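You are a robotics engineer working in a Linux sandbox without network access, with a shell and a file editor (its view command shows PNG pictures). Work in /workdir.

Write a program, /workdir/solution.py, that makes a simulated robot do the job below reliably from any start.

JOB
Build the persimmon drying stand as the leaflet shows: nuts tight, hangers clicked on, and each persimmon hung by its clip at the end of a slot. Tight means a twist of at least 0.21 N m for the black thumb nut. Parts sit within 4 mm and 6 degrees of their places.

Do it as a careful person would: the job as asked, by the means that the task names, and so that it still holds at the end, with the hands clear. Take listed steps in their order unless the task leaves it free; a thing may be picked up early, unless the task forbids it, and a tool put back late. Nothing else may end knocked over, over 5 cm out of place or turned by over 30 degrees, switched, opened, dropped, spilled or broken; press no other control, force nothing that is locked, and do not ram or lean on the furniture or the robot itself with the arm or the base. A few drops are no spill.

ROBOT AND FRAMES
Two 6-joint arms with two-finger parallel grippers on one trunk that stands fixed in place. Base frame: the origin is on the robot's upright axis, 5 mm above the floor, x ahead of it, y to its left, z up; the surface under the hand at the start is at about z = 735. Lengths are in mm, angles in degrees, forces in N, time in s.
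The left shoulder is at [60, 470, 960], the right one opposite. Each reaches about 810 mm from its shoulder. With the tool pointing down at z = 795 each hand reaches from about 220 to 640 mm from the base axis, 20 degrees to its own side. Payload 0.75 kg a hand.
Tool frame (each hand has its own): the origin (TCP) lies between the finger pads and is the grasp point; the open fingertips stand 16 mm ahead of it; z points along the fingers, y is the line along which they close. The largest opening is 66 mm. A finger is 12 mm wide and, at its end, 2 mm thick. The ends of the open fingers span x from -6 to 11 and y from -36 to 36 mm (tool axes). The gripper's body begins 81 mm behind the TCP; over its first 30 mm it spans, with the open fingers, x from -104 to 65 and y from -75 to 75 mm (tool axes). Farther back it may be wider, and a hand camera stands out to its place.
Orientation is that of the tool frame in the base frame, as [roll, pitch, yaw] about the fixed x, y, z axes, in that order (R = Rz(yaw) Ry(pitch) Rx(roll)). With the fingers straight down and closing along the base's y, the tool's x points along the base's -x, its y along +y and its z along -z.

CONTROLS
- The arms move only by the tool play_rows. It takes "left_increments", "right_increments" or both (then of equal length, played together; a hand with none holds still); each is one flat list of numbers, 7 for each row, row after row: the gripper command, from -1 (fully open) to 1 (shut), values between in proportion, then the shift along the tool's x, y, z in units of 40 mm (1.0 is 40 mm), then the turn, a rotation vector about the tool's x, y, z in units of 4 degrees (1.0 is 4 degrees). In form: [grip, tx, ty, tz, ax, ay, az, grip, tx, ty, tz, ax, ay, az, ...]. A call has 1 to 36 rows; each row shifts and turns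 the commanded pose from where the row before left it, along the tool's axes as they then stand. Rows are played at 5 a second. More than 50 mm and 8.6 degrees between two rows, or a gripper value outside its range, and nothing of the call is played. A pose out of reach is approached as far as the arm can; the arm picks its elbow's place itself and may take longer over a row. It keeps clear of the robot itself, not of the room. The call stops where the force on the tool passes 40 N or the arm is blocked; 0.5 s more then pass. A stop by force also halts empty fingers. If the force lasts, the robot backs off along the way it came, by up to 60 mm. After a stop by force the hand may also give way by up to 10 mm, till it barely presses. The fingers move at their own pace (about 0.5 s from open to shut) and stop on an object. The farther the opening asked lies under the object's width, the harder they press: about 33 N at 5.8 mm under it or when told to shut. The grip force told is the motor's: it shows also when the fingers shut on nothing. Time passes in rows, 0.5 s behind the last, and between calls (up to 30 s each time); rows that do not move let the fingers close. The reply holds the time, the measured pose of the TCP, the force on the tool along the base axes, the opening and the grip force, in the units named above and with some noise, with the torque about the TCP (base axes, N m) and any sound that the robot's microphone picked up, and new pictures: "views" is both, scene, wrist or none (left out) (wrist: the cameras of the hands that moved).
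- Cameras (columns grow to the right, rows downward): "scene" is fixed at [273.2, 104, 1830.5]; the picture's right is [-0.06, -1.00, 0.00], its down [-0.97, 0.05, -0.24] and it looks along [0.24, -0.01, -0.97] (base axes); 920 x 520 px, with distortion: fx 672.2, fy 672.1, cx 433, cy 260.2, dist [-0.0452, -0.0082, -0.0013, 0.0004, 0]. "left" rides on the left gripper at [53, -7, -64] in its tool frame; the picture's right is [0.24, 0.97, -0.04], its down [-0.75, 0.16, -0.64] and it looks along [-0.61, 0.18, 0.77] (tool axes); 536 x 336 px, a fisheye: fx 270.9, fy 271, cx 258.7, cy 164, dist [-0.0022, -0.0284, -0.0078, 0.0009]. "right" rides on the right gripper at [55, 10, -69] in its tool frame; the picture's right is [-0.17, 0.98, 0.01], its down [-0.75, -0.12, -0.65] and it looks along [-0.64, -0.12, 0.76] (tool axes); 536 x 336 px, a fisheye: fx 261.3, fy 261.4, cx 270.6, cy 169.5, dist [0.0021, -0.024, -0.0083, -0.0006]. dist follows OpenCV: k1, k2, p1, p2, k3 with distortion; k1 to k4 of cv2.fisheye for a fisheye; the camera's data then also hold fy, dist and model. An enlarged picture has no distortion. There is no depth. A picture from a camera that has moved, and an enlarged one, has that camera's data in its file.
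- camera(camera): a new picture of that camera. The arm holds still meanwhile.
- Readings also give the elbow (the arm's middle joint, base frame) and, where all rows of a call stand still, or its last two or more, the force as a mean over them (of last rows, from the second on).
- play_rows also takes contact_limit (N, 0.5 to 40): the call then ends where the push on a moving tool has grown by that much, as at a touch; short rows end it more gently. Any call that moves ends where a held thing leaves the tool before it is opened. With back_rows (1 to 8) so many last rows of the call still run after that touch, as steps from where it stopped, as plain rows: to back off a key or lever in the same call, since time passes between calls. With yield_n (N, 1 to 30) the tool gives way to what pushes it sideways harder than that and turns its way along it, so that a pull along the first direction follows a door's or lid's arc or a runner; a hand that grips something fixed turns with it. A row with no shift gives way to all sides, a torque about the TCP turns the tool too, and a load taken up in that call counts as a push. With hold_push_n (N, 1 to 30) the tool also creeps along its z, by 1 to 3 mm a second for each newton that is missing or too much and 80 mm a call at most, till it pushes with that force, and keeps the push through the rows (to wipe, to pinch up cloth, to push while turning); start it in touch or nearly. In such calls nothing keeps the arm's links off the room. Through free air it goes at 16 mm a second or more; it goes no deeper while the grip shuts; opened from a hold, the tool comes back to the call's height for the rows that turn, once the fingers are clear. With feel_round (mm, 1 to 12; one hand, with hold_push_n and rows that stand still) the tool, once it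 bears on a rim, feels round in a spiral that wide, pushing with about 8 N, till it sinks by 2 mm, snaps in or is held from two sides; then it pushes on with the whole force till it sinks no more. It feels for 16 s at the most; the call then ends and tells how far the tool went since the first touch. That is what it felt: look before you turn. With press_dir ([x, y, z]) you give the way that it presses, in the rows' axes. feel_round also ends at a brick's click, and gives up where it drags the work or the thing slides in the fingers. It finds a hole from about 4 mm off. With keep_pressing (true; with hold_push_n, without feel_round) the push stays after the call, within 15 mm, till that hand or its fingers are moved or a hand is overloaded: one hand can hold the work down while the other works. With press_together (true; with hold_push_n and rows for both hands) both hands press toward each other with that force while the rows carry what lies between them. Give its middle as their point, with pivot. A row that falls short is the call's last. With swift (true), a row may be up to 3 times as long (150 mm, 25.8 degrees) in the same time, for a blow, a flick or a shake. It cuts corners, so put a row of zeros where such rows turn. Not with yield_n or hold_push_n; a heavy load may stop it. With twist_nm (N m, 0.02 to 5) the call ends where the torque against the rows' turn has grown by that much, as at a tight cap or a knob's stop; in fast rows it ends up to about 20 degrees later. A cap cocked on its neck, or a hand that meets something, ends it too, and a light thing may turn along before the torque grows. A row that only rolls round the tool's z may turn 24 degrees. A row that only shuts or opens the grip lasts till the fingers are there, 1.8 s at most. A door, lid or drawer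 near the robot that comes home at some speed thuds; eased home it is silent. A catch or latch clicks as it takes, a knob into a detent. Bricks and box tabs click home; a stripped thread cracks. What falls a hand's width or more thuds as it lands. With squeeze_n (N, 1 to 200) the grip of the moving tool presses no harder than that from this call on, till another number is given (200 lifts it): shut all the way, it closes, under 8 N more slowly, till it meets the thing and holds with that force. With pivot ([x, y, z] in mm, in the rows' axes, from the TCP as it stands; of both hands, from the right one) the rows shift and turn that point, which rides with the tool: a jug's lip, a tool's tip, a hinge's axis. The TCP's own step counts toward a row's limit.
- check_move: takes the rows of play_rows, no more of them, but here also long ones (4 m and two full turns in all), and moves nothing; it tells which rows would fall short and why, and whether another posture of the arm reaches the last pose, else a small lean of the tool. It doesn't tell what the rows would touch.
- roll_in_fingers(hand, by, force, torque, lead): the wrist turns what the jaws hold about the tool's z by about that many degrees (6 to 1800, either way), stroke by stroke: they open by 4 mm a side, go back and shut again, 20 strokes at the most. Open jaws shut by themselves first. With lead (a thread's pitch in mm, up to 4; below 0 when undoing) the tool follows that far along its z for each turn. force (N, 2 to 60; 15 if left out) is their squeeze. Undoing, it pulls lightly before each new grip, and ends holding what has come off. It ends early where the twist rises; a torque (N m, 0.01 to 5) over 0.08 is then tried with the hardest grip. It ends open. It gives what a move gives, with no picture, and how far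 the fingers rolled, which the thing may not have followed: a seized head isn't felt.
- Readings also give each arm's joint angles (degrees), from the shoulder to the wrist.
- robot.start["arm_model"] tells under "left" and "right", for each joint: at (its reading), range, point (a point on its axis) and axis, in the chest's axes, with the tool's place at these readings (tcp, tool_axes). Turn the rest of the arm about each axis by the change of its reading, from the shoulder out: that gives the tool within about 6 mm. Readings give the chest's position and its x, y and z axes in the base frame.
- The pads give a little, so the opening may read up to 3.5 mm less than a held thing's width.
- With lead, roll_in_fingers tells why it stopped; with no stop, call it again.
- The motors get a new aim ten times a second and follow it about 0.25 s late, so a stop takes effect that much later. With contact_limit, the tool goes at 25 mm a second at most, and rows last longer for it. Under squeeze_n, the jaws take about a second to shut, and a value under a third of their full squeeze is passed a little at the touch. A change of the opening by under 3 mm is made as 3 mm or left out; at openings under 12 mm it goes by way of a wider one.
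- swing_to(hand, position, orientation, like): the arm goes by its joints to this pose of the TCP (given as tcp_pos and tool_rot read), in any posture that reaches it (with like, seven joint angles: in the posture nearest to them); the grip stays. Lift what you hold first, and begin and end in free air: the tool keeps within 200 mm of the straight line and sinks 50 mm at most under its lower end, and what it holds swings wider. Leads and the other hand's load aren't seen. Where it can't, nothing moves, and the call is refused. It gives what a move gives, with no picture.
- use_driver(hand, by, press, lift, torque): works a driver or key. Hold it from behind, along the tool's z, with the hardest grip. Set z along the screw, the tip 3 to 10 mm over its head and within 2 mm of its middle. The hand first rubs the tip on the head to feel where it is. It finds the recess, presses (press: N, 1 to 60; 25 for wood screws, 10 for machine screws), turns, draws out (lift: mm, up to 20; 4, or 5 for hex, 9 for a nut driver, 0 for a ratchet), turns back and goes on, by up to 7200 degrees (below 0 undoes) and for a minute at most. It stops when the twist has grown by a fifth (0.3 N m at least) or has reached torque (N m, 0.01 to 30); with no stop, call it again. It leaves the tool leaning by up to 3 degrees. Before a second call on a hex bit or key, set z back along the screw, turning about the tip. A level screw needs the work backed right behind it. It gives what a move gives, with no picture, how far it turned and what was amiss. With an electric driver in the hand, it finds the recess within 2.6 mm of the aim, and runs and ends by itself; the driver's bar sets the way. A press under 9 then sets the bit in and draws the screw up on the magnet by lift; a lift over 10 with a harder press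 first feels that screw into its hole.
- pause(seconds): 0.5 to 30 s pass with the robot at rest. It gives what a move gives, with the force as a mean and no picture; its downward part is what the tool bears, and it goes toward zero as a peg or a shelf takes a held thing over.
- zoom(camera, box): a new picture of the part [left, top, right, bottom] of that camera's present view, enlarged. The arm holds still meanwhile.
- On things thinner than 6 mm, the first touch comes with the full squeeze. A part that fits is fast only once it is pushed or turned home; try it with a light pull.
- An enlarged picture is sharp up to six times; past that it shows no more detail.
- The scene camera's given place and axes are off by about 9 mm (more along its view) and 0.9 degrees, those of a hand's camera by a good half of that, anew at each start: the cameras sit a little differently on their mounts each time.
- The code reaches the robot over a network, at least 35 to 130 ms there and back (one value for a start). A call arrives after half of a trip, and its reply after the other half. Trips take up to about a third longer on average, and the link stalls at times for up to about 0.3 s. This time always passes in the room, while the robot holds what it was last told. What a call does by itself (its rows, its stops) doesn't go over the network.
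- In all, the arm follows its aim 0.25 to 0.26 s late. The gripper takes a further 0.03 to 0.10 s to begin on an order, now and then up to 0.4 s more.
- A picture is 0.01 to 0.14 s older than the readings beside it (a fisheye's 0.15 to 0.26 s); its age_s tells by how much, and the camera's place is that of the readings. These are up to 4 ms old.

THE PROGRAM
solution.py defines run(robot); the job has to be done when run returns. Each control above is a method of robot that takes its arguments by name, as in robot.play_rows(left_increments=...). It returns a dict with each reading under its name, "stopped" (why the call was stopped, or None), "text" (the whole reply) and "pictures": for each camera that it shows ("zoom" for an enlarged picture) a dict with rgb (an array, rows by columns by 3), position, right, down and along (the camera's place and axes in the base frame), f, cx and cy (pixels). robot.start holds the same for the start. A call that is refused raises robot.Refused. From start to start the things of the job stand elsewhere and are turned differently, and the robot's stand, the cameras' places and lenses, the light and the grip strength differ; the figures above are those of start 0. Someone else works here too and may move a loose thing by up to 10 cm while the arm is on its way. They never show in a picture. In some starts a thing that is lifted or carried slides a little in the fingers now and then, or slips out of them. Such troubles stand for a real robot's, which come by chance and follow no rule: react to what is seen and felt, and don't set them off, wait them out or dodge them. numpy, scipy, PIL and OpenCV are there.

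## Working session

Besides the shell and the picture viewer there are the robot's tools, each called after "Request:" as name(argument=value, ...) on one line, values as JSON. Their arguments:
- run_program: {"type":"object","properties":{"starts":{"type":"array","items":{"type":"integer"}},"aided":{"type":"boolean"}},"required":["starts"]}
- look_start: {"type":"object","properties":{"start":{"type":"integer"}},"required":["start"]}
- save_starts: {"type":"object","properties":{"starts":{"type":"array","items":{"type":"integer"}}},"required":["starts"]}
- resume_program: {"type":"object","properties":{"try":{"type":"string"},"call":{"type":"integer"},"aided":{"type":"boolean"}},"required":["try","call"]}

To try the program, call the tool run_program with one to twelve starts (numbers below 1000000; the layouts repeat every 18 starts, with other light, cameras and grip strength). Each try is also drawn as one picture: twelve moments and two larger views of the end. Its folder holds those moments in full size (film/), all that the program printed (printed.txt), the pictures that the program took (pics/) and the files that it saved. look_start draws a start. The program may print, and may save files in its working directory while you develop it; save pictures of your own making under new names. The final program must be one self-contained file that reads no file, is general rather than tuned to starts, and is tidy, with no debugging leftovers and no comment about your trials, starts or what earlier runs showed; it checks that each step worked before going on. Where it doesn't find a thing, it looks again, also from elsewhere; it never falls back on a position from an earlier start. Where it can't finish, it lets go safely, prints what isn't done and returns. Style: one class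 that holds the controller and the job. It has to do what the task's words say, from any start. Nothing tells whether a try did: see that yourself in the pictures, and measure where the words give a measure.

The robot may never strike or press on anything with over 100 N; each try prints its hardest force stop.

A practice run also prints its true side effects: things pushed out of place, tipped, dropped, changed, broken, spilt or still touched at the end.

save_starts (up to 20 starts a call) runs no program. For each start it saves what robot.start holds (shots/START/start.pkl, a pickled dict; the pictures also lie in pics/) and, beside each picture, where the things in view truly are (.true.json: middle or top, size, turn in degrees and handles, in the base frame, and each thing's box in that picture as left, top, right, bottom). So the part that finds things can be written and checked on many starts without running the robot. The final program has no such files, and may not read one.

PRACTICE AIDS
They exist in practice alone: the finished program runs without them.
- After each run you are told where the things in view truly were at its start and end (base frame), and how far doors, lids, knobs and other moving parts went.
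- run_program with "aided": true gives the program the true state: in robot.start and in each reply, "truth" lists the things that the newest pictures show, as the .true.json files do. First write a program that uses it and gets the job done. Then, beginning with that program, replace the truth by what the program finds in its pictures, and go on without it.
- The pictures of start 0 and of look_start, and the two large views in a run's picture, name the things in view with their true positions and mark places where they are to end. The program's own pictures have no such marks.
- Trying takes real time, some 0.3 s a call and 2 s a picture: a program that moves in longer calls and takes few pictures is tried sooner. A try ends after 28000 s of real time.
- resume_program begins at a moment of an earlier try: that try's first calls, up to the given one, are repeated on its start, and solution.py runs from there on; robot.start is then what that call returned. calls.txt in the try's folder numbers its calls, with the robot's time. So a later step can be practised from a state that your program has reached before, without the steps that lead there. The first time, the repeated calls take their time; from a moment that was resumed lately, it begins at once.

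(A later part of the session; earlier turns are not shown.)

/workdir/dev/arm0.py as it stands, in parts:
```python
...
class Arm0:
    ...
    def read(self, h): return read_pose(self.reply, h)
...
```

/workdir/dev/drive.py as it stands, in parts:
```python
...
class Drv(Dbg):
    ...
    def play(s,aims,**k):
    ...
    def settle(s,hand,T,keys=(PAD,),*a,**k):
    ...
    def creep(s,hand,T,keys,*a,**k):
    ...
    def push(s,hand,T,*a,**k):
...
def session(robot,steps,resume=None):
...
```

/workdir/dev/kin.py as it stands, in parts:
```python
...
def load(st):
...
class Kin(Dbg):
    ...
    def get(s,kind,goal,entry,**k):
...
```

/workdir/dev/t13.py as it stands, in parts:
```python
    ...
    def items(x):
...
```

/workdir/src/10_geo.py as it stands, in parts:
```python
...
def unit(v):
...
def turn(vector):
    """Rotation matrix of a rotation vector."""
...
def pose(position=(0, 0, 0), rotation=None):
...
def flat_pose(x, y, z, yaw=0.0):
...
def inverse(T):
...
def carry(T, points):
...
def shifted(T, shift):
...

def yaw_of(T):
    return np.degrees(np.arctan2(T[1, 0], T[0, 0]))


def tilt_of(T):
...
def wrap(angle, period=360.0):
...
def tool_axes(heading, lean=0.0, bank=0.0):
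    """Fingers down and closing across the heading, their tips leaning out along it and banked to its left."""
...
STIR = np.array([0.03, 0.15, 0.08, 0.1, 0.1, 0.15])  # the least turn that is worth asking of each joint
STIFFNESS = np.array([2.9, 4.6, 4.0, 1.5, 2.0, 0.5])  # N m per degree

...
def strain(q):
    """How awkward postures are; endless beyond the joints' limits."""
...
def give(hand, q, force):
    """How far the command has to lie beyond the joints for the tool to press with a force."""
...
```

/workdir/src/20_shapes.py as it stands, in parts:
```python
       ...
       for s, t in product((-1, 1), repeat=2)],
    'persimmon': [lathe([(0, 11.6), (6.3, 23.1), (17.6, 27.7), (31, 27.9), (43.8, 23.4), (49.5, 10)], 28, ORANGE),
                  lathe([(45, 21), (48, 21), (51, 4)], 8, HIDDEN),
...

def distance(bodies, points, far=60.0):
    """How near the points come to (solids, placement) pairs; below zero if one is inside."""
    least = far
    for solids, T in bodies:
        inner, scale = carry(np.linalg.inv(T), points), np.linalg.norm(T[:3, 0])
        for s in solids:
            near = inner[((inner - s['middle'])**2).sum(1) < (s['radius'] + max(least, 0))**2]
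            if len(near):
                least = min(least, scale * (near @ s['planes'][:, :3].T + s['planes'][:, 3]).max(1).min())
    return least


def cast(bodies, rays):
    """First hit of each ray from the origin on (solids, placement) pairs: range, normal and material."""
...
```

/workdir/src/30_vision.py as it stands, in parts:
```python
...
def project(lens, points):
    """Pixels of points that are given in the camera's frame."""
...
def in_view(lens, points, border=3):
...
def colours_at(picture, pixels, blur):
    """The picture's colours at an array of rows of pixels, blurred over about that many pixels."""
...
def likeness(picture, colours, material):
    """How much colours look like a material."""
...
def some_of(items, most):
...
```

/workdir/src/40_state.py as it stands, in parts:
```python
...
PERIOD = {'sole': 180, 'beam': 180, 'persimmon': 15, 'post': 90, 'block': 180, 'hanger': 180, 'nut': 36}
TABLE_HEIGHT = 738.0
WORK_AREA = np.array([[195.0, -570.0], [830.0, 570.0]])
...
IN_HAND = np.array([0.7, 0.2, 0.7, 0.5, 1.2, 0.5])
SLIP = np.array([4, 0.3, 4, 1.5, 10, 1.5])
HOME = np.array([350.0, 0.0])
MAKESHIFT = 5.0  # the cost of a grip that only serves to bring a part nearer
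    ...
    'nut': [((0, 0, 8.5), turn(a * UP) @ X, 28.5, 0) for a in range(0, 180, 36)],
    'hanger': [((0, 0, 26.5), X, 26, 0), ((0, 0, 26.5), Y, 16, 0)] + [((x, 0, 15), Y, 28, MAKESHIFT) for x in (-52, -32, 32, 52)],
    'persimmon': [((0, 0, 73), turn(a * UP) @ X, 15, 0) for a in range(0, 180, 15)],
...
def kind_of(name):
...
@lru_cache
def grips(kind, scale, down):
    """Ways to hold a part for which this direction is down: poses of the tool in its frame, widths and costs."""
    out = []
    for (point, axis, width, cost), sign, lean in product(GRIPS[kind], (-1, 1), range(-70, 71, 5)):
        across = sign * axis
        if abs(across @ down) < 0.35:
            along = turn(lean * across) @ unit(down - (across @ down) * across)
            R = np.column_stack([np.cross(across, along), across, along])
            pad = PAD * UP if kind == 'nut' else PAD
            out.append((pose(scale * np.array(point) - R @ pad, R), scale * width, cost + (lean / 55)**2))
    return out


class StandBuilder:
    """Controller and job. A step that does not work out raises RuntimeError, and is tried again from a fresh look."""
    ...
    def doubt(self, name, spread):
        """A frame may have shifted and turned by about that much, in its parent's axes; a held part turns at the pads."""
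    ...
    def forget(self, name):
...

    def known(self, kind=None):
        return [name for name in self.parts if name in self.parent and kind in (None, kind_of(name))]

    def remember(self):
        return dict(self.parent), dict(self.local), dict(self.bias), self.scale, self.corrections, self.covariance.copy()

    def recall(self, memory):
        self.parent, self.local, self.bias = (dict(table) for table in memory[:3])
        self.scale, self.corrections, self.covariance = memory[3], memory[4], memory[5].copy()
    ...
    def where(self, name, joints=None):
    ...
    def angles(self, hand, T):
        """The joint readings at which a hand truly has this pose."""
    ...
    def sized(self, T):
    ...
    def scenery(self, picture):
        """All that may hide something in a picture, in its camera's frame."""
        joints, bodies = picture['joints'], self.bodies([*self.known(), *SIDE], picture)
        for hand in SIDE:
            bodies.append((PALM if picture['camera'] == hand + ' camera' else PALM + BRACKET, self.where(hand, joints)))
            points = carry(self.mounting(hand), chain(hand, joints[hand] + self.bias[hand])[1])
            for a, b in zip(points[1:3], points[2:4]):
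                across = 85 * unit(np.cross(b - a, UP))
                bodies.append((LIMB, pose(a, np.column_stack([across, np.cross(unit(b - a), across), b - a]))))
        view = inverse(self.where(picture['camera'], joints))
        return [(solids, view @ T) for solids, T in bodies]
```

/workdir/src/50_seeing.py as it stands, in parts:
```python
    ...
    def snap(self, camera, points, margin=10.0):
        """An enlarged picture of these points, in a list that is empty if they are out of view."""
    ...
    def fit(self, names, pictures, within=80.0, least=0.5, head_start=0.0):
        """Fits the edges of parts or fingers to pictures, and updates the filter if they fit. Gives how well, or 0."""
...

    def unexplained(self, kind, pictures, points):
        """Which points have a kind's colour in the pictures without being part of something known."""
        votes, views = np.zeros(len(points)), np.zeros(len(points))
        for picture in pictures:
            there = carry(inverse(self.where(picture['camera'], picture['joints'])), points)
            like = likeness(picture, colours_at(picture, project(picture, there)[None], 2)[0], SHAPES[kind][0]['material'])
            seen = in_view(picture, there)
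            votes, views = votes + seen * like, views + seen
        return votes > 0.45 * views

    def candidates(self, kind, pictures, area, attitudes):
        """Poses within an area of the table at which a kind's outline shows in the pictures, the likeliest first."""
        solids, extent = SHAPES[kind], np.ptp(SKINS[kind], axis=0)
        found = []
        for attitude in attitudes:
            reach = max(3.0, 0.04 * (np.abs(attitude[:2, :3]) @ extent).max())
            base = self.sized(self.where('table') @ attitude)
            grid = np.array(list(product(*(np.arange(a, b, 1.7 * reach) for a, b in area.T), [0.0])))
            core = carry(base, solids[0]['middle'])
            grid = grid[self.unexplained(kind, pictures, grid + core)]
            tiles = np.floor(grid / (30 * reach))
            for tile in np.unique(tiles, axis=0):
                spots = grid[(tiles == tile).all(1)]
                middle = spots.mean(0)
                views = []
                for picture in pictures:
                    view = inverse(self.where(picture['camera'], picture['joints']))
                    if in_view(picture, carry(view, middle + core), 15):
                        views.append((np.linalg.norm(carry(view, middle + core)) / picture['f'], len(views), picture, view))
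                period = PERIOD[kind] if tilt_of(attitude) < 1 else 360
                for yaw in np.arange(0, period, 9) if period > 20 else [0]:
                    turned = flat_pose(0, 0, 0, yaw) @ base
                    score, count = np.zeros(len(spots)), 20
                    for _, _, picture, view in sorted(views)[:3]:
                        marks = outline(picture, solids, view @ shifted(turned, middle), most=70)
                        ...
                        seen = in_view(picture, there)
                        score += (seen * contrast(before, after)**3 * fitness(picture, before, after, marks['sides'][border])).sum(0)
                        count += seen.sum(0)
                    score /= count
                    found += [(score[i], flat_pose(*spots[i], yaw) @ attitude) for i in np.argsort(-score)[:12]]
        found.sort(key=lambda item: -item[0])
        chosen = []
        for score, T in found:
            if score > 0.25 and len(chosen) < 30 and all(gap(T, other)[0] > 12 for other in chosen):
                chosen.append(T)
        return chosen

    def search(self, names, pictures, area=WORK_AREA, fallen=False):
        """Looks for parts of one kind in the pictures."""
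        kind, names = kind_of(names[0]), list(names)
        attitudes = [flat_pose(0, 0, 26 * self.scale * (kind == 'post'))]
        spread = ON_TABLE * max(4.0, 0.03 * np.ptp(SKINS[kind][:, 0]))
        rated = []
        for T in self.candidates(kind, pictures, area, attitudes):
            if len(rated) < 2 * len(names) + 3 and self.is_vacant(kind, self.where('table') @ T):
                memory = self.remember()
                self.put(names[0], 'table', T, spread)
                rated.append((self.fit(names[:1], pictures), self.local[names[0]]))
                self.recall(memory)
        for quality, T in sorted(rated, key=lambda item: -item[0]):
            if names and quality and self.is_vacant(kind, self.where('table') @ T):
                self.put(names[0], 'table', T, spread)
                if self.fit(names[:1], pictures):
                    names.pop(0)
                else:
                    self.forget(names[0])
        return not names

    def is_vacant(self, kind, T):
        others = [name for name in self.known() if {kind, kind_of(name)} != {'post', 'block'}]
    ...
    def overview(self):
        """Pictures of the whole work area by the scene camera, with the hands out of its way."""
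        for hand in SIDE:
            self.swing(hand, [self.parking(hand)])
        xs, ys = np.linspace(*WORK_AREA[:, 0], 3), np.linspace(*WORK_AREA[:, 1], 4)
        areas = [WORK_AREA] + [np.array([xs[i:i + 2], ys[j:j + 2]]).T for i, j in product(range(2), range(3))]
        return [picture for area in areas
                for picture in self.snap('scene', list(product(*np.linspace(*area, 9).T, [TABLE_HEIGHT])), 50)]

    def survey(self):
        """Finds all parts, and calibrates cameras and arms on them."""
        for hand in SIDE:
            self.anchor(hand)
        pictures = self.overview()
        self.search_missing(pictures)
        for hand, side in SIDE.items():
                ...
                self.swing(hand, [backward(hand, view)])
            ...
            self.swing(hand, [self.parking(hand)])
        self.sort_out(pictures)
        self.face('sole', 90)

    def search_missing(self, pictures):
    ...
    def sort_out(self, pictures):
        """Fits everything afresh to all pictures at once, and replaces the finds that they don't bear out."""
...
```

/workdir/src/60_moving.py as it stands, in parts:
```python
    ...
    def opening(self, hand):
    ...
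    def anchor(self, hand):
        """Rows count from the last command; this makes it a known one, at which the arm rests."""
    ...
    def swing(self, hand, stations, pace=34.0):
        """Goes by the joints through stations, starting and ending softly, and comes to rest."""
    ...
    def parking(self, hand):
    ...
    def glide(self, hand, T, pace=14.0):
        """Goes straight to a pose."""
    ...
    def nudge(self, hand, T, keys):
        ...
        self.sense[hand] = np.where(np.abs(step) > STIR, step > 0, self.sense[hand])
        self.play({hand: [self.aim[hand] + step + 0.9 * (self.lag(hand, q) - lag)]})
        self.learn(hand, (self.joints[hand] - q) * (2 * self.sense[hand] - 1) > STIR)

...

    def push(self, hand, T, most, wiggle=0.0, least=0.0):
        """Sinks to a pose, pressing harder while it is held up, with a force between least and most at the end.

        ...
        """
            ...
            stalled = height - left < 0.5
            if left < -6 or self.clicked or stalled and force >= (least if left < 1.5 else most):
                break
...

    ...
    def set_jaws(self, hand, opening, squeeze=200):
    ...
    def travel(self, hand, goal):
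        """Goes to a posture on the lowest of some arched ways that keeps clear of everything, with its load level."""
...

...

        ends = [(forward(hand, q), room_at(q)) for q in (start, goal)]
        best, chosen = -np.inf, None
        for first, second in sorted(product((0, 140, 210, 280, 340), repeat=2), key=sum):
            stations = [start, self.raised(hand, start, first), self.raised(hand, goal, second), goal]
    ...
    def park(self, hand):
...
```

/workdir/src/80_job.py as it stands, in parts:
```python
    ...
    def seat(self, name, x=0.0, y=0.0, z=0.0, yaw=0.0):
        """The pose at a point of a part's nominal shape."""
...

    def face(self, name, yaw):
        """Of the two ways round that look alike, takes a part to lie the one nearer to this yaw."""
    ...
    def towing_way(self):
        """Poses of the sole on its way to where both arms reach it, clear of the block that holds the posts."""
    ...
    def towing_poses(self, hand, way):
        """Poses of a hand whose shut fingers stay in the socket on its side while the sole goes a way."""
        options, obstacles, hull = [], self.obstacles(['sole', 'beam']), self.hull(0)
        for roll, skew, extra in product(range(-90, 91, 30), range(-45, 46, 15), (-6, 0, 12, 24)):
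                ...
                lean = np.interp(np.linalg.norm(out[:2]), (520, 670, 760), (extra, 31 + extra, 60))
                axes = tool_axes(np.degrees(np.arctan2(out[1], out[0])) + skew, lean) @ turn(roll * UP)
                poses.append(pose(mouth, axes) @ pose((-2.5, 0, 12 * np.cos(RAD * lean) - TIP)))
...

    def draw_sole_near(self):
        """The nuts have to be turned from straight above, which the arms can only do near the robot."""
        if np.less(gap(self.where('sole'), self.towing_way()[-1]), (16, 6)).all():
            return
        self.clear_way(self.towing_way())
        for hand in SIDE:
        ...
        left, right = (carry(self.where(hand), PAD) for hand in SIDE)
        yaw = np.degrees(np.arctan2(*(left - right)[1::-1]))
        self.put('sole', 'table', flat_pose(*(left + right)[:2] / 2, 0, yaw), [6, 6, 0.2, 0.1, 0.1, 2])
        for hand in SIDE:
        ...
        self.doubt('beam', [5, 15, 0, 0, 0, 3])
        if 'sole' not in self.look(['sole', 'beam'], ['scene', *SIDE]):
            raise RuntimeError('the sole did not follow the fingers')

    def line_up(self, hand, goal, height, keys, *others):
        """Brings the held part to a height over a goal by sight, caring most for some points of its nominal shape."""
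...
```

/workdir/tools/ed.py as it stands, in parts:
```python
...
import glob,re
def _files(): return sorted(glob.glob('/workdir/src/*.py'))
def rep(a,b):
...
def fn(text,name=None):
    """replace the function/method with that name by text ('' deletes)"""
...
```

```bash
cd /workdir && cat > src/70_handling.py <<'E'

    # ---- handling parts

    def look(self, names, cameras, focus=None, margin=8.0):
        """Takes pictures of the first part, or of some points, and fits all the parts. Gives those that fit."""
        focus = self.point(names[0], SKINS[kind_of(names[0])]) if focus is None else focus
        pictures = [picture for camera in cameras for picture in self.snap(camera, focus, margin)]
        return [name for name in names if self.follow(name, pictures)]

    def watch(self, hand, points, berth=45.0):
        """Takes a hand to where its camera sees some points from the side, between its open fingers, if it can."""
        points = np.atleast_2d(points)
        target, eye = points.mean(0), self.local[hand + ' camera'][:3, 3]
        obstacles, hull, options = self.obstacles((), hand), hull_of(66), []
        for skew, lean, reach in product(range(-60, 61, 15), (0, 15, 25, 35), (200, 240, 280, 330)):
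            R = tool_axes(heading_of(target - SHOULDER[hand]) + skew, lean)
            T = pose(target - R @ (eye - reach * unit(eye)), R)
            camera, q = carry(T, eye), self.angles(hand, T)
            if np.isfinite(strain(q)) and self.room(obstacles, carry(T, hull), berth) >= berth:
                hits = cast([(solids, shifted(S, -camera)) for solids, S in obstacles], unit(points - camera))[0]
                hidden = np.mean(hits < np.linalg.norm(points - camera, axis=1) - 20)
                options.append((10 * hidden + strain(q) + reach / 200 - lean / 25, len(options), q))
        if options:
            self.set_jaws(hand, 66)
            self.travel(hand, min(options)[2])
        return bool(options)

    def plan(self, name, place, goal, entry, final=False):
        """The best hand, grip, width and last tool pose that take a part from a place (None: its own) to a goal, or None.

        The part comes in by way of the goal shifted by entry. For its final move it needs a proper grip.
        """
        kind, options = kind_of(name), []
        holder = self.parent[name] if place is None and self.parent[name] in SIDE else None
        place = self.where(name) if place is None else place
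        if holder:
            ways = [(inverse(self.local[name]), self.opening(holder), 0)]
        else:
            ways = grips(kind, round(self.scale, 2), tuple(-place[2, :3].round(1)))
        ways = [way for way in ways if not final or self.is_proper(kind, way[0])]
        if not ways:
            return None
        tools, widths, costs = (np.array(column) for column in zip(*ways))
        goals = goal @ np.array([flat_pose(0, 0, 0, yaw) for yaw in range(0, 360, PERIOD[kind])])
        starts, ends = place @ tools, goals[:, None] @ tools

        def stations(T, shift):
            return T, T @ BACK_OFF, shifted(T, shift)

        for hand in [holder] if holder else SIDE:
            total = costs + sum(0.3 * strain(self.angles(hand, T)) for T in stations(starts, LIFT) if not holder)
            total = total + sum(0.7 * strain(self.angles(hand, T)) for T in stations(ends, entry))
            roll = self.angles(hand, ends)[..., 5] - self.angles(hand, starts)[..., 5]
            total += (roll / (150 if kind == 'persimmon' else 300))**4
            options += [(total[i, j], hand, i, j) for i, j in np.argwhere(np.isfinite(total))]
        obstacles, best, chosen = self.obstacles([name]), np.inf, None

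        def crowding(T, j):
            room = self.room(obstacles, carry(T, hull_of(widths[j] + GAPE)))
            return np.inf if room < 0.5 else 3 / (room + 1)

        at_start = {0: 0} if holder else {}
        for total, hand, i, j in sorted(options):
            if total > best - 0.8:
                break
            if j not in at_start:
                at_start[j] = crowding(starts[j], j)
            total += at_start[j]
            total += crowding(ends[i, j], j) if total < best else 0
            if total < best:
                best, chosen = total, (hand, tools[j], widths[j], ends[i, j])
        return chosen

    def is_proper(self, kind, grip):
        """A nut has to lie on the axis of the wrist that turns it, and a hanger has to be pressed by its knob."""
        x, y, z = carry(grip, PAD * UP) / self.scale
        if kind == 'nut':
            return tilt_of(grip) > 176.5 and np.hypot(x, y) < 2.2 and 5.5 < z < 14
        return kind != 'hanger' or z > PLATE_TOP

    def grasp(self, name, hand, grip, width):
        """Closes a hand on a part."""
        self.park(OTHER[hand])
        self.set_jaws(hand, width + GAPE)
        self.travel(hand, self.angles(hand, self.where(name) @ grip @ BACK_OFF))
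        self.doubt(name, 1.5 * ON_TABLE)
        if not self.look([name], [hand]):
            self.forget(name)
            raise RuntimeError(f'the {name} is not where it was')
        T = self.where(name) @ grip
        if gap(self.where(hand), T @ BACK_OFF)[0] > 8:
            self.glide(hand, T @ BACK_OFF)
        self.glide(hand, T @ pose(-5 * UP))
        self.settle(hand, T)
        self.set_jaws(hand, 0, FRUIT_SQUEEZE if kind_of(name) == 'persimmon' else 200)
        if not -5 < self.opening(hand) - width < 3:
            self.let_go(hand, width)
            self.forget(name)
            raise RuntimeError(f'the fingers did not close on the {name}')
        held = inverse(self.where(hand)) @ self.where(name)
        held[1, 3] -= (held @ grip)[1, 3]
        self.put(name, hand, held, 1.0)

    def check_load(self, hand, *others):
        """Sees how the part sits in the hand, and where other parts in the same view are."""
        name = self.load(hand)
        self.doubt(name, IN_HAND)
        if self.opening(hand) < 6 or name not in self.look([name, *others], [hand]):
            raise RuntimeError(f'the {name} has slipped')

    def let_go(self, hand, width):
        self.set_jaws(hand, width + GAPE)
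        self.glide(hand, self.where(hand) @ BACK_OFF)

    def release(self, hand, parent, *others):
        """Leaves the held part where it is, as a piece of its parent, and sees that it stays there."""
        name = self.load(hand)
        self.put(name, parent, inverse(self.where(parent)) @ self.where(name), 1.8)
        self.way_out[hand] = 60 * UP
        self.let_go(hand, self.opening(hand))
        self.doubt('sole', ON_TABLE)
        if name not in self.look([name, *others], [*SIDE, 'scene']):
            self.forget(name)
            raise RuntimeError(f'the {name} has not stayed where it was put')

    def nearest(self, name, goal):
        """Of the poses at a goal that look alike, the one nearest to a part's own."""
        off = yaw_of(inverse(goal) @ self.where(name))
        return goal @ flat_pose(0, 0, 0, off - wrap(off, PERIOD[kind_of(name)]))

    def tool_for(self, hand, goal):
        """The pose of the hand that puts its part at a goal."""
        name = self.load(hand)
        return self.nearest(name, goal) @ inverse(self.local[name])

    def carry_over(self, name, plan, entry):
        hand, grip, width, end = plan
        if self.load(hand) != name:
            self.grasp(name, hand, grip, width)
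            self.glide(hand, shifted(self.where(hand), LIFT), 8.0)
            self.check_load(hand)
        self.park(OTHER[hand])
        self.travel(hand, np.clip(self.angles(hand, shifted(end @ inverse(self.local[name] @ grip), entry)), *STOPS))
        return hand

    def set_down(self, name, places, parent='table', suits=lambda place: True):
        """Moves a part to the first of some places that is free, within reach and suits. Tells if there was one."""
        obstacles = self.obstacles([name, parent])
        for place in places:
            if distance(obstacles, carry(self.sized(place), SKINS[kind_of(name)])) < 16:
                continue
            if plan := suits(place) and self.plan(name, None, place, LIFT):
                hand = self.carry_over(name, plan, LIFT)
                self.look([name], [hand])
                T = self.tool_for(hand, place)
                self.glide(hand, shifted(T, 6 * UP))
                self.push(hand, T, 3 if kind_of(name) == 'persimmon' else 6)
                self.release(hand, parent)
                return True
        return False

    def spots(self, name, near):
        """Upright places for a part all over the table, the nearest to a point first."""
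        grid = sorted(product(range(270, 640, 25), range(-500, 501, 25)), key=lambda xy: np.linalg.norm(xy - near[:2]))
        return [self.where('table') @ flat_pose(x, y, 0, yaw_of(self.where(name))) for x, y in grid]

    def within_reach(self, kind, goal, entry, spoken_for=()):
        """A loose part of a kind, and the plan that takes it to a goal. It is set down nearer if need be."""
        loose = [name for name in self.known(kind) if name not in (*self.fitted.values(), *spoken_for)]
        loose.sort(key=lambda name: gap(self.where(name), goal)[0] + 10 * tilt_of(self.where(name)))
        loose = [name for name in loose if self.parent[name] in SIDE] or loose
        if not loose:
            raise RuntimeError(f'no {kind} is to be seen')
        for name in loose:
            if plan := self.plan(name, None, goal, entry, final=True):
                return name, plan
        name = loose[0]

        def final_plan(place=None):
            return self.plan(name, place, goal, entry, final=True)

        spots = self.spots(name, (self.where(name) + goal)[:3, 3] / 2)
        if not self.set_down(name, spots, suits=final_plan):
            self.set_down(name, [self.seat('sole', 0, y, SOLE_TOP) for y in (-40, 40)], 'sole')
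            self.set_down(name, spots, suits=final_plan)
        if plan := final_plan():
            return name, plan
        raise RuntimeError(f'the {name} cannot be brought to its place')

    def fetch(self, step, entry):
        """Brings a loose part to the place of a step, shifted by entry. Gives the part and the hand that holds it."""
        name, plan = self.within_reach(step[0], self.place(*step), entry)
        return name, self.carry_over(name, plan, entry)
E
python3 - <<'E'
s=open('/workdir/src/80_job.py').read()
open('/workdir/src/80_job.py','w').write(s[:s.index('    def line_up(')].rstrip('\n')+'\n')
E
cat > src/85_steps.py <<'E'

    def lay_out(self):
        """A nut has to be turned from straight above, which an arm can only do near by: brings sole and nuts there."""
        self.face('sole', 90)
        if np.greater(gap(self.where('sole'), self.towing_way()[-1]), (16, 6)).any():
            self.tow()
        nuts = []
        for side in (-1, 1):
            goal = self.seat('sole', side * SPAN, 0, SOLE_TOP + POST_TOP + BEAM_TOP)
            nuts.append(self.within_reach('nut', goal, 30 * UP, nuts)[0])
        self.fitted['sole',] = 'sole'

    def line_up(self, hand, step, height, *others):
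        """Brings the held part to a height over its place by sight of it and of others. Gives the hand's last pose."""
        name, keys = self.load(hand), KEYS[step[0]]
        self.doubt('sole', ON_TABLE)
        self.check_load(hand, *others)
        self.glide(hand, shifted(self.tool_for(hand, self.place(*step)), (height + 7) * UP))
        self.doubt(name, 0.3 * IN_HAND)
        seen = [part for key in keys
                for part in self.look([name, *others], [hand, OTHER[hand]], self.point(name, key) - np.outer((0, 20), UP), 25)]
        if not set(seen) & set(others):
            raise RuntimeError(f'the place for the {name} is not to be seen')
        T = self.tool_for(hand, self.place(*step))
        self.creep(hand, shifted(T, height * UP), carry(self.sized(self.local[name]), keys))
        return T

    def set_post(self, side):
        step, depth = ('post', side), self.scale * TENON
        name, hand = self.fetch(step, (depth + 20) * UP)
        if self.push(hand, self.line_up(hand, step, depth + 1.5, 'sole'), 21, wiggle=2.5, least=12) > 3:
            raise RuntimeError(f'the {name} does not go into its socket')
        self.release(hand, 'sole', 'sole')
        self.confirm(step, name)

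    def mount_beam(self):
        step, depth, posts = ('beam',), self.scale * STUD, self.known('post')
        name, hand = self.fetch(step, (depth + 22) * UP)
        self.watch(OTHER[hand], self.point(self.fitted['post', -SIDE[hand]], STUD_TOP * UP))
        if self.push(hand, self.line_up(hand, step, depth + 1.5, *posts, 'sole'), 18, wiggle=2.0, least=9) > 3:
            raise RuntimeError('the beam does not go over the studs')
        self.release(hand, 'sole', 'sole', *posts)
        self.face(name, 90)
        self.confirm(step, name)

    def nut_height(self, side, name):
        """Looks how far a nut stands over the beam."""
        post = self.fitted['post', side]
        self.doubt(name, [0.2, 0.2, 1, 0.3, 0.3, 3])
        self.doubt('sole', ON_TABLE)
        if name not in self.look([name, post, 'beam'], SIDE, self.point(name, (0, 0, 0)), 30):
            raise RuntimeError(f'the {name} is not on its stud')
        return (inverse(self.seat('beam', z=BEAM_TOP)) @ self.where(name))[2, 3]

    def start_nut(self, side):
        step, depth, post = ('nut', side), self.scale * (STUD - BEAM_TOP), self.fitted['post', side]
        name, hand = self.fetch(step, (depth + 20) * UP)
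        self.roll(hand, -36 * ((self.joints[hand][5] + STROKE / 2) // 36))
        self.watch(OTHER[hand], self.point(post, STUD_TOP * UP), 85.0)
        T = self.line_up(hand, step, depth + 1.5, post, 'beam')
        if not self.is_proper('nut', inverse(self.local[name])):
            raise RuntimeError(f'the {name} is askew in the fingers')
        self.push(hand, shifted(T, (depth - 3) * UP), 3)
        self.play({hand: [self.aim[hand] + give(hand, self.joints[hand], -4 * UP)]})
        before = self.nut_height(side, name)
        self.roll(hand, STROKE / 2 - self.joints[hand][5], 8.0)
        if before - self.nut_height(side, name) < 0.4:
            raise RuntimeError(f'the {name} has not caught the thread')
        self.put(name, post, inverse(self.where(post)) @ self.where(name), 0.5)
        self.fitted[step] = name

    def tighten_nut(self, side):
        name, hand = self.fitted['nut', side], 'left' if side > 0 else 'right'
        tools = [tool for tool, _, _ in grips('nut', round(self.scale, 2), (0, 0, -1)) if self.is_proper('nut', tool)]
        for _ in range(12):
            self.set_jaws(hand, 45)
            T = min((self.where(name) @ tool for tool in tools), key=lambda T: (self.angles(hand, T)[5] + 166) % 360)
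            grip = inverse(self.where(name)) @ T
            if gap(self.where(hand), T)[0] > 10:
                self.travel(hand, self.angles(hand, T @ BACK_OFF))
                self.watch(OTHER[hand], self.point(name, (0, 0, 0)), 85.0)
                self.glide(hand, T)
            self.roll(hand, self.angles(hand, T)[5] - self.joints[hand][5], 23.0)
            self.roll(hand, 0)
            free = 360 / LEAD * (self.nut_height(side, name) - 1.5)
            self.settle(hand, self.where(name) @ grip, [(0, -15, PAD[2]), (0, 15, PAD[2])], 0.9)
            self.set_jaws(hand, 0)
            held = inverse(self.where(hand)) @ self.where(name)
            twist = self.roll(hand, np.clip(free, 0, STROKE / 2 - self.joints[hand][5]))
            while twist < TIGHT and self.joints[hand][5] < STROKE / 2 - 8:
                twist = self.roll(hand, np.clip((TIGHT + 0.05 - twist) / 0.03, 2, 12))
                if twist > TIGHT:
                    twist = np.mean([twist] + [self.roll(hand, 0) for _ in range(3)])
            self.local[name] = self.local[name] @ flat_pose(0, 0, 0, yaw_of(inverse(self.where(name)) @ self.where(hand) @ held))
            if twist >= TIGHT:
                self.let_go(hand, self.opening(hand))
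                if self.nut_height(side, name) > 1.5:
                    raise RuntimeError(f'the {name} has jammed')
                self.fitted['twist', side] = name
                return
        raise RuntimeError(f'the {name} does not get tight')

    def click_hanger(self, notch):
        step, depth = ('hanger', notch), self.scale * (PLATE_LOW + BEAM_TOP - NOTCH_FLOOR)
        name, hand = self.fetch(step, (depth + 20) * UP)
        self.watch(OTHER[hand], carry(self.place(*step), PLATE_LOW * UP))
        self.push(hand, self.line_up(hand, step, depth, 'beam'), 30, wiggle=2.0, least=30, deepest=6)
        if not self.clicked:
            raise RuntimeError(f'the {name} has not clicked')
        self.release(hand, 'beam', 'beam')
        self.face(name, 0)
        self.confirm(step, name)

    def hang_persimmon(self, notch, end):
        step, hanger = ('persimmon', notch, end), self.fitted['hanger', notch]
        out = end * self.where(hanger)[:3, 0]
        entry = self.scale * (68 * out + 30 * UP)
        name, plan = self.within_reach('persimmon', self.place(*step), entry)
        hand, stations = plan[0], [(40, 5), (24, 5), (6, 4), (-0.8, 1.5)]
        if self.parent[name] == hanger:
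            self.grasp(name, *plan[:3])
            stations = [(-1.8, 1.5)]
        else:
            self.carry_over(name, plan, entry)
        self.way_out[hand] = 45 * out
        self.watch(OTHER[hand], self.point(hanger, [(end * x, 0, PLATE_TOP) for x in (SLOT_END, HANGER_END)]), 90.0)
        for way, height in stations:
            self.doubt('sole', 0.5 * ON_TABLE)
            self.doubt(name, IN_HAND)
            focus = np.vstack([self.point(name, SKINS['persimmon']), self.point(hanger, (0, 0, PLATE_TOP))])
            if len(self.look([name, hanger], SIDE, focus, 15)) < 2 and way > 30:
                raise RuntimeError(f'the {name} or its slot is not to be seen')
            T = shifted(self.tool_for(hand, self.place(*step)), way * out + height * UP)
            if way > 30:
                self.glide(hand, T)
            else:
                self.creep(hand, T, carry(self.sized(self.local[name]), KEYS['persimmon']), out, 1.5)
        self.release(hand, hanger, hanger)
        self.confirm(step, name)

    def withdraw(self, hand):
        """Takes a hand out of the work, with the loose part that it may hold."""
        self.anchor(hand)
        name, gripping = self.load(hand), self.jaws[hand] > 0.99 and self.opening(hand) > 6
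        if name and not gripping:
            self.forget(name)
        if gripping and not name:
            self.set_jaws(hand, self.opening(hand) + GAPE)
        way, self.way_out[hand] = self.way_out[hand], 60 * UP
        if self.where(hand)[2, 3] < TABLE_HEIGHT + 230:
            self.glide(hand, shifted(self.where(hand), way if self.load(hand) else 60 * UP), 8.0)

    def recover(self, keep):
        """Gets the hands clear and the parts known again. Unless told to keep it, sets down what is held."""
        for hand in SIDE:
            self.withdraw(hand)
        for hand in SIDE:
            if name := self.load(hand):
                self.watch(OTHER[hand], self.point(name, (0, 0, 0)), 90.0)
                self.doubt(name, SLIP)
                if not self.look([name], SIDE) or not keep and kind_of(name) != 'post':
                    self.set_down(name, self.spots(name, self.where(name)[:3, 3]))
        self.refresh()

    def build(self):
        actions = dict(sole=self.lay_out, post=self.set_post, beam=self.mount_beam, nut=self.start_nut,
                       twist=self.tighten_nut, hanger=self.click_hanger, persimmon=self.hang_persimmon)
        if not self.known():
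            self.survey()
        for step in STEPS:
            for attempt in range(5):
                if step in self.fitted:
                    break
                try:
                    if attempt:
                        self.recover(keep=attempt % 2)
                    elif step == STEPS[0]:
                        self.refresh()
                    actions[step[0]](*step[1:])
                except (RuntimeError, self.robot.Refused) as trouble:
                    self.report(trouble)
            if step not in self.fitted:
                break
            self.done(step)
        for hand in SIDE:
            self.park(hand)

    def report(self, trouble):
        print(trouble)

    def done(self, step):
        pass
E
cat > tmp/e1.py <<'E'
import sys; sys.path.insert(0,'/workdir/tools')
from ed import *
rep("(6.3, 23.1), (17.6, 27.7), (31, 27.9), (43.8, 23.4)","(6.3, 22.8), (17.6, 27.3), (31, 27.5), (43.8, 23.1)")
rep("SLIP = np.array([4, 0.3, 4, 1.5, 10, 1.5])","SLIP = np.array([4, 0.3, 4, 1.5, 10, 1.5])\nJOLT = np.array([7, 7, 0.1, 0.05, 0.05, 4])")
rep("TABLE_HEIGHT = 738.0",'''# How far a part that has fallen may have rolled about its x axis.
ROLLS = {'beam': (90, 180), 'persimmon': (30, 68, 90, 115), 'post': (90,), 'hanger': (90, 180), 'nut': (90, 180)}
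STEPS = [('sole',), ('post', -1), ('post', 1), ('beam',), ('nut', -1), ('twist', -1), ('nut', 1), ('twist', 1),
         *(('hanger', notch) for notch in (-1, 0, 1)), *(('persimmon', notch, end) for end in (1, -1) for notch in (-1, 0, 1))]
TABLE_HEIGHT = 738.0''')
rep('''((0, 0, 26.5), Y, 16, 0)] + [''','''((0, 0, 26.5), Y, 16, 0), ((0, 0, 7), X, 36, MAKESHIFT)]
    + [''')
fn('''
def grips(kind, scale, down):
    """Ways to hold a part for which this direction is down: poses of the tool in its frame, widths and costs."""
    out = []
    for (point, axis, width, cost), sign, lean in product(GRIPS[kind], (-1, 1), range(-70, 71, 5)):
        across = sign * axis
        if abs(across @ down) < 0.35:
            along = turn(lean * across) @ unit(down - (across @ down) * across)
            R = np.column_stack([np.cross(across, along), across, along])
            tool = pose(scale * np.array(point) - R @ (PAD * UP if kind == 'nut' else PAD), R)
            if distance([(SHAPES[kind], pose(rotation=scale * np.eye(3)))], carry(tool, hull_of(scale * width + 4)), 1) > 0:
                out.append((tool, scale * width, cost + (lean / 55)**2))
    return out
''')
rep("def distance(bodies, points, far=60.0):",'''def hull_of(opening):
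    """Points all over a hand."""
    return np.concatenate([PALM_SKIN, *(points + s * opening / 2 * Y for s, points in FINGER_SKIN.items())])


def distance(bodies, points, far=60.0):''')
fn('','hull')
for f in glob.glob('/workdir/src/*.py'):
    s=open(f).read(); open(f,'w').write(s.replace('self.hull(','hull_of('))
fn('''
    def known(self, kind=None):
        return [name for name in self.parts if self.root(name) in self.parent and kind in (None, kind_of(name))]

    def root(self, name):
        """The part that lies on the table or in a hand and bears this one."""
        return self.root(self.parent[name]) if self.parent.get(name) in self.parts else name
''')
fn('''
    def follow(self, name, pictures):
        """Fits a part that most likely is where it was, but may have slid. Gives how well, or 0."""
        memory, root = self.remember(), self.root(name)
        still = self.fit([name], pictures)
        kept = self.remember()
        self.recall(memory)
        self.doubt(root, SLIP if self.parent[root] in SIDE else JOLT)
        moved = self.fit([name], pictures, least=max(still + 0.06, 0.6))
        if not moved:
            self.recall(kept)
        return moved or still
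''')
rep("                    view = inverse(self.where(picture['camera'], picture['joints']))","                    view = self.view(picture)")
rep("        view = inverse(self.where(picture['camera'], joints))\n","        view = self.view(picture)\n")
fn('''
    def view(self, picture):
        """From the base frame to that of a picture's camera."""
        return inverse(self.where(picture['camera'], picture['joints']))

    def in_sight(self, name, picture):
        """Whether most of a part would show in a picture."""
        T = self.view(picture) @ self.sized(self.where(name))
        points = carry(T, some_of(SKINS[kind_of(name)], 80))
        own, first = (cast(bodies, unit(points))[0] for bodies in ([(SHAPES[kind_of(name)], T)], self.scenery(picture)))
        return np.mean(in_view(picture, points) & (first > np.minimum(own, np.linalg.norm(points, axis=1)) - 3)) > 0.6

    def coloured(self, kind, pictures, points):
        """Which points have a kind's colour in the pictures."""
        votes, views = np.zeros(len(points)), np.zeros(len(points))
        for picture in pictures:
            there = carry(self.view(picture), points)
            like = likeness(picture, colours_at(picture, project(picture, there)[None], 2)[0], SHAPES[kind][0]['material'])
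            seen = in_view(picture, there)
            votes, views = votes + seen * like, views + seen
        return votes > 0.45 * views
''','unexplained')
rep("self.unexplained(","self.coloured(")
rep('''            if score > 0.25 and len(chosen) < 30 and all(gap(T, other)[0] > 12 for other in chosen):
                chosen.append(T)
        return chosen''','''            if score > 0.25 and len(chosen) < 30 * len(attitudes) and all(
                    gap(T, other)[0] > 12 or abs(tilt_of(T) - tilt_of(other)) > 1 for other in chosen):
                chosen.append(T)
        return [T for T in chosen if self.is_vacant(kind, self.where('table') @ T)]

    def attitudes(self, kind, fallen):
        """How a kind is laid out on the table, or all the ways in which it may have fallen on the table or the sole."""
        out = [flat_pose(0, 0, self.scale * SOLE_TOP * (kind == 'post'))]
        if fallen and kind in ROLLS:
            for roll, height in list(product((0, *ROLLS[kind]), (0, SOLE_TOP)))[1 + (kind == 'post'):]:
                R = turn(roll * X)
                middle, low = R @ SHAPES[kind][0]['middle'], (SKINS[kind] @ R[2]).min()
                out.append(pose(self.scale * np.array([*-middle[:2], height - low]), R))
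        return out''')
fn('''
    def search(self, names, pictures, area=WORK_AREA, fallen=False):
        """Looks for parts of one kind in the pictures. Tells if all were found."""
        kind, names = kind_of(names[0]), list(names)
        attitudes, least = self.attitudes(kind, fallen), 0.6 if fallen else 0.5
        level = ON_TABLE * max(4.0, 0.03 * np.ptp(SKINS[kind][:, 0]))
        rated = []
        for T in self.candidates(kind, pictures, area, attitudes)[:2 * len(names) + 3 * len(attitudes)]:
            for spread, handicap in [(level, 0), (np.array([5, 5, 6, 9, 9, 6]), 0.05)][:1 + fallen]:
                memory = self.remember()
                self.put(names[0], 'table', T, spread)
                rated.append((self.fit(names[:1], pictures) - handicap, self.local[names[0]], spread))
                self.recall(memory)
        for quality, T, spread in sorted(rated, key=lambda item: -item[0]):
            if names and quality > least and self.is_vacant(kind, self.where('table') @ T):
                self.put(names[0], 'table', T, spread)
                if self.fit(names[:1], pictures):
                    names.pop(0)
                else:
                    self.forget(names[0])
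        return not names
''')
rep('''by the scene camera, with the hands out of its way."""
        for hand in SIDE:
            self.swing(hand, [self.parking(hand)])
''','''by the scene camera."""
''')
rep('''            self.anchor(hand)
        pictures = self.overview()''','''            self.anchor(hand)
            self.swing(hand, [self.parking(hand)])
        pictures = self.overview()''')
rep('''        self.sort_out(pictures)
        self.face('sole', 90)
''','''        self.sort_out(pictures)
''')
open('/workdir/src/50_seeing.py','a').write('''
    def refresh(self):
        """Sees whether everything still is where it was, and finds again what is not."""
        hands = [hand for hand in SIDE if not self.load(hand)]
        for hand in hands:
            self.park(hand)
        pictures = self.overview()
        for name in self.known():
            if self.parent[name] == 'table' or self.parent[name] == 'sole' and name not in self.fitted.values():
                if name in self.known() and self.in_sight(name, pictures[0]) and not self.follow(name, pictures):
                    self.forget(name)
        for name in self.parts:
            if name not in self.parent:
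                self.find(name, pictures, hands)

    def find(self, name, overview, hands):
        """Looks from close by wherever the scene camera shows something like a lost part, and then all over the table."""
        kind, height = kind_of(name), self.where('table')[2, 3] + 20
        hints = [(T[:2, 3], 40) for T in self.candidates(kind, overview, WORK_AREA, self.attitudes(kind, True))]
        hints = [hint for i, hint in enumerate(hints) if all(np.linalg.norm(hint[0] - other) > 35 for other, _ in hints[:i])]
        for spot, reach in hints[:3] + [(np.array(xy), 130) for xy in product((290, 470), (-110, 110, -350, 350))]:
            corners = [(*spot + (reach + np.ptp(SKINS[kind]) / 2) * np.array(way), height) for way in product((-1, 0, 1), repeat=2)]
            pictures = []
            for hand in sorted(hands, key=lambda hand: -SIDE[hand] * spot[1]):
                pictures += self.snap(hand, corners, 30) if self.watch(hand, (*spot, height), 70.0) else []
            if self.search([name], pictures + overview, np.array([spot - reach, spot + reach]), fallen=True):
                return
''')
rep("step + 0.9 * (self.lag(hand, q) - lag)]","step + REVERSAL * (self.lag(hand, q) - lag)]")
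rep("STIFFNESS = ","REVERSAL = np.array([0.8, 0.9, 0.7, 0.8, 0.8, 0.8])  # the share of the slack that a small step back takes up\nSTIFFNESS = ")
rep("def push(self, hand, T, most, wiggle=0.0, least=0.0):","def push(self, hand, T, most, wiggle=0.0, least=0.0, deepest=4.0):")
rep("if left < -6 or self.clicked","if left < -deepest or self.clicked")
rep("sorted(product((0, 140, 210, 280, 340), repeat=2), key=sum):","sorted(product((lowest, 210, 280, 340), repeat=2), key=sum):")
rep('''        best, chosen = -np.inf, None
        for first''','''        lowest = 150 * (gap(ends[0][0], ends[1][0])[0] > 80)
        best, chosen = -np.inf, None
        for first''')
rep('''    def face(self, name, yaw):''','''    def place(self, kind, index=0, end=0):
        """Where the leaflet wants the part of a step."""
        if kind == 'post':
            return self.seat('sole', index * SPAN, 0, SOLE_TOP)
        if kind == 'beam':
            right, left = (self.point(self.fitted['post', side], STUD_TOP * UP) for side in (-1, 1))
            return flat_pose(*(left + right) / 2 - self.scale * STUD * UP, heading_of(left - right))
        if kind == 'nut':
            return self.seat(self.fitted['post', index], z=POST_TOP + BEAM_TOP)
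        if kind == 'hanger':
            return self.seat('beam', index * PITCH, 0, NOTCH_FLOOR - PLATE_LOW, 90)
        return self.seat(self.fitted['hanger', index], end * (SLOT_END + STEM), 0, PLATE_TOP - HEAD_LOW)

    def confirm(self, step, name):
        """Counts a step as done if its part is seen to sit in its place."""
        key = pose(KEYS[step[0]][0])
        shift, angle = gap(self.where(name) @ key, self.nearest(name, self.place(*step)) @ key)
        angle = tilt_of(self.where(name)) if step[0] == 'persimmon' else angle
        if shift > 2.8 or angle > 5:
            raise RuntimeError(f'the {name} is {shift:.1f} mm and {angle:.0f} degrees off its place')
        self.fitted[step] = name

    def face(self, name, yaw):''')
rep('''def yaw_of(T):
    return np.degrees(np.arctan2(T[1, 0], T[0, 0]))''','''def heading_of(v):
    return np.degrees(np.arctan2(v[1], v[0]))


def yaw_of(T):
    return heading_of(T[:, 0])''')
rep("np.degrees(np.arctan2(out[1], out[0]))","heading_of(out)")
rep('''        yaw = np.degrees(np.arctan2(*(left - right)[1::-1]))
        self.put('sole', 'table', flat_pose(*(left + right)[:2] / 2, 0, yaw),''','''        self.put('sole', 'table', flat_pose(*(left + right)[:2] / 2, 0, heading_of(left - right)),''')
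rep('''def draw_sole_near(self):
        """The nuts have to be turned from straight above, which the arms can only do near the robot."""
        if np.less(gap(self.where('sole'), self.towing_way()[-1]), (16, 6)).all():
            return
''','''def tow(self):
        """Draws the sole toward the robot with a hand in each socket."""
''')
rep("self.look(['sole', 'beam'], ['scene', *SIDE])","self.look(['sole', *self.known('beam')], ['scene', *SIDE])")
E
python3 tmp/e1.py && git add -A src dev tools >/dev/null 2>&1; git commit -qm wip 2>&1 | tail -1; cd dev; (python3 kin.py 0 1 2 3 4 5 6 7 8 > /tmp/k1 2>&1 & python3 kin.py 9 10 11 12 13 14 15 16 17 > /tmp/k2 2>&1; wait); cat /tmp/k1 /tmp/k2 | sed 's/([^)]*)//g' | cut -c1-220
```

```text
bash: line 885: git: command not found
0 20 *nuR5 *haR15 *peL15 *beL15 tow4/0.2/30 tow22/0.6/21 y0 *nuR15 *nuL20 poR10 poR35 beR15 nuR0 nuL0 haR15 haR15 haR30 peL40 peL25 peL20 peL20 peL15 peL10
1 13 *nuR15 *nuR15 *beL30 tow19/0.3/24 tow39/0.7/24 y0 *nuR30 poR10 poR35 beR15 nuR0 nuL0 haR15 haR15 haR25 peL40 peL25 peL15 peL25 peL15 peL15
2 12 *nuR20 *beL20 tow19/0.3/30 tow31/0.7/30 y0 *nuR25 poR20 poR35 beL15 nuR0 nuL0 haR10 haR15 haR30 peL35 peL25 peL25 peL25 peL15 peL5
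3 12 *peL5 *peL10 *beR25 tow43/1.1/22 tow10/0.2/30 y0 *nuR25 poR5 poR35 beR15 nuR0 nuL0 haR15 haR15 haR25 peL35 peL25 peL15 peL35 peL10 peL30
4 13 *peL10 *peL0 *peL5 *beR30 tow23/0.4/29 tow19/0.3/24 y0 *nuR30 poR20 poR40 beL15 nuR0 nuL0 haR10 haR15 *haR35 haR25 peL35 peL20 peL15 peL25 peL10 peL5
5 21 *nuR15 *nuR20 *peL20 *peL5 *beR30 tow23/0.4/21 tow6/0.3/22 y0 *nuR20 *nuL20 poR5 poR35 beL15 nuR0 nuL0 haR15 haR15 haR25 peL40 peL30 peL15 peL20 peL15 peL15
6 14 *nuR15 *haR15 *beL15 tow6/0.2/30 tow25/0.4/24 y0 *nuR30 poR0 poR35 beL15 nuR0 nuL0 haR10 haR10 haR25 peL35 peL25 peL20 peL20 peL20 peL20
7 14 *nuR15 *peL25 *peL5 *peL10 *beR30 tow22/0.4/30 tow15/0.3/15 y30 *nuR20 poR0 poR45 beL10 nuR0 nuL0 haR15 haR15 haR30 peL30 peL25 peL15 peL20 peL10 peL10
8 15 *nuR5 *peL10 *beL30 tow15/0.2/25 tow49/1.3/21 y0 *nuR20 poR5 poR35 beL15 *nuR20 nuR0 nuL0 haR10 haR15 haR30 peL40 peL25 peL15 peL25 peL15 peL15
9 13 *peL15 *peL10 *beL30 tow16/0.3/26 tow41/0.9/16 y30 *nuR25 poR10 poR45 beL10 nuR0 nuL0 haR10 haR20 haR35 peL40 peL20 peL15 peL15 peL10 peL10
10 13 *nuR15 *peL10 *beL30 tow13/0.2/20 tow23/0.4/29 y0 *nuR25 poR20 poR40 beL15 nuR0 nuL0 haR15 haR15 haR30 peL40 peL25 peL15 peL20 peL15 peL5
11 21 *nuR20 *peL30 *peL15 *peL10 *beR25 tow32/0.6/23 tow10/0.2/22 y0 *nuR20 *nuL20 poR5 poR35 beR15 nuR0 nuL0 haR15 haR15 haR25 peL40 peL25 peL20 peL20 peL15 peL25
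12 11 *haR15 *beL35 tow21/0.3/30 tow55/1.3/8 y30 *nuR30 poR10 poR40 beL10 nuR0 nuL0 haR15 haR15 haR25 peL30 peL20 peL10 peL20 peL10 peL15
13 13 *peL10 *beL25 tow9/0.2/29 tow43/1.1/24 y30 *nuR25 poR5 poR45 beL10 *nuR10 nuR0 nuL0 haR20 haR20 haR30 peL35 peL20 peL15 peL25 peL10 peL10
14 13 *nuR10 *nuR10 *peL10 *peL20 *beL5 tow0/0.2/30 tow57/1.2/10 y30 *nuR25 poR20 poR45 beL10 nuR0 nuL0 haR15 haR20 haR30 peL35 peL25 peL25 peL15 peL15 peL10
15 14 *nuR0 *nuR10 *peL15 *beL20 tow15/0.3/21 tow36/0.9/27 y0 *nuR30 poR10 poR30 beL15 nuR0 nuL0 haR10 haR15 haR45 peL40 peL20 peL15 peL30 peL10 peL5
16 13 *nuR15 *peL10 *beR30 tow21/0.3/23 tow8/0.3/20 y0 *nuR25 poR5 poR35 beL15 nuR0 nuL0 haR15 haR15 haR25 peL40 peL25 peL15 peL25 peL10 peL15
17 15 *nuR0 *nuR15 *peL20 *beL20 tow10/0.2/24 tow48/1.2/15 y0 *nuR25 poR15 poR35 beL15 nuR0 nuL0 haR10 haR15 haR30 peL40 peL25 peL20 peL20 peL15 peL5
```

```bash
cd /workdir && cat > solution.py <<'E'
import sys; sys.path.insert(0,'/workdir/dev')
from drive import *
def steps(B): B.build()
def run(robot): session(robot,steps)
E
python3 -c "import solution"; df -h /workdir | tail -1; du -sh runs/031_start0
```

```text
/dev/vda        252G  3.5G   78G   5% /
120M	runs/031_start0
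```

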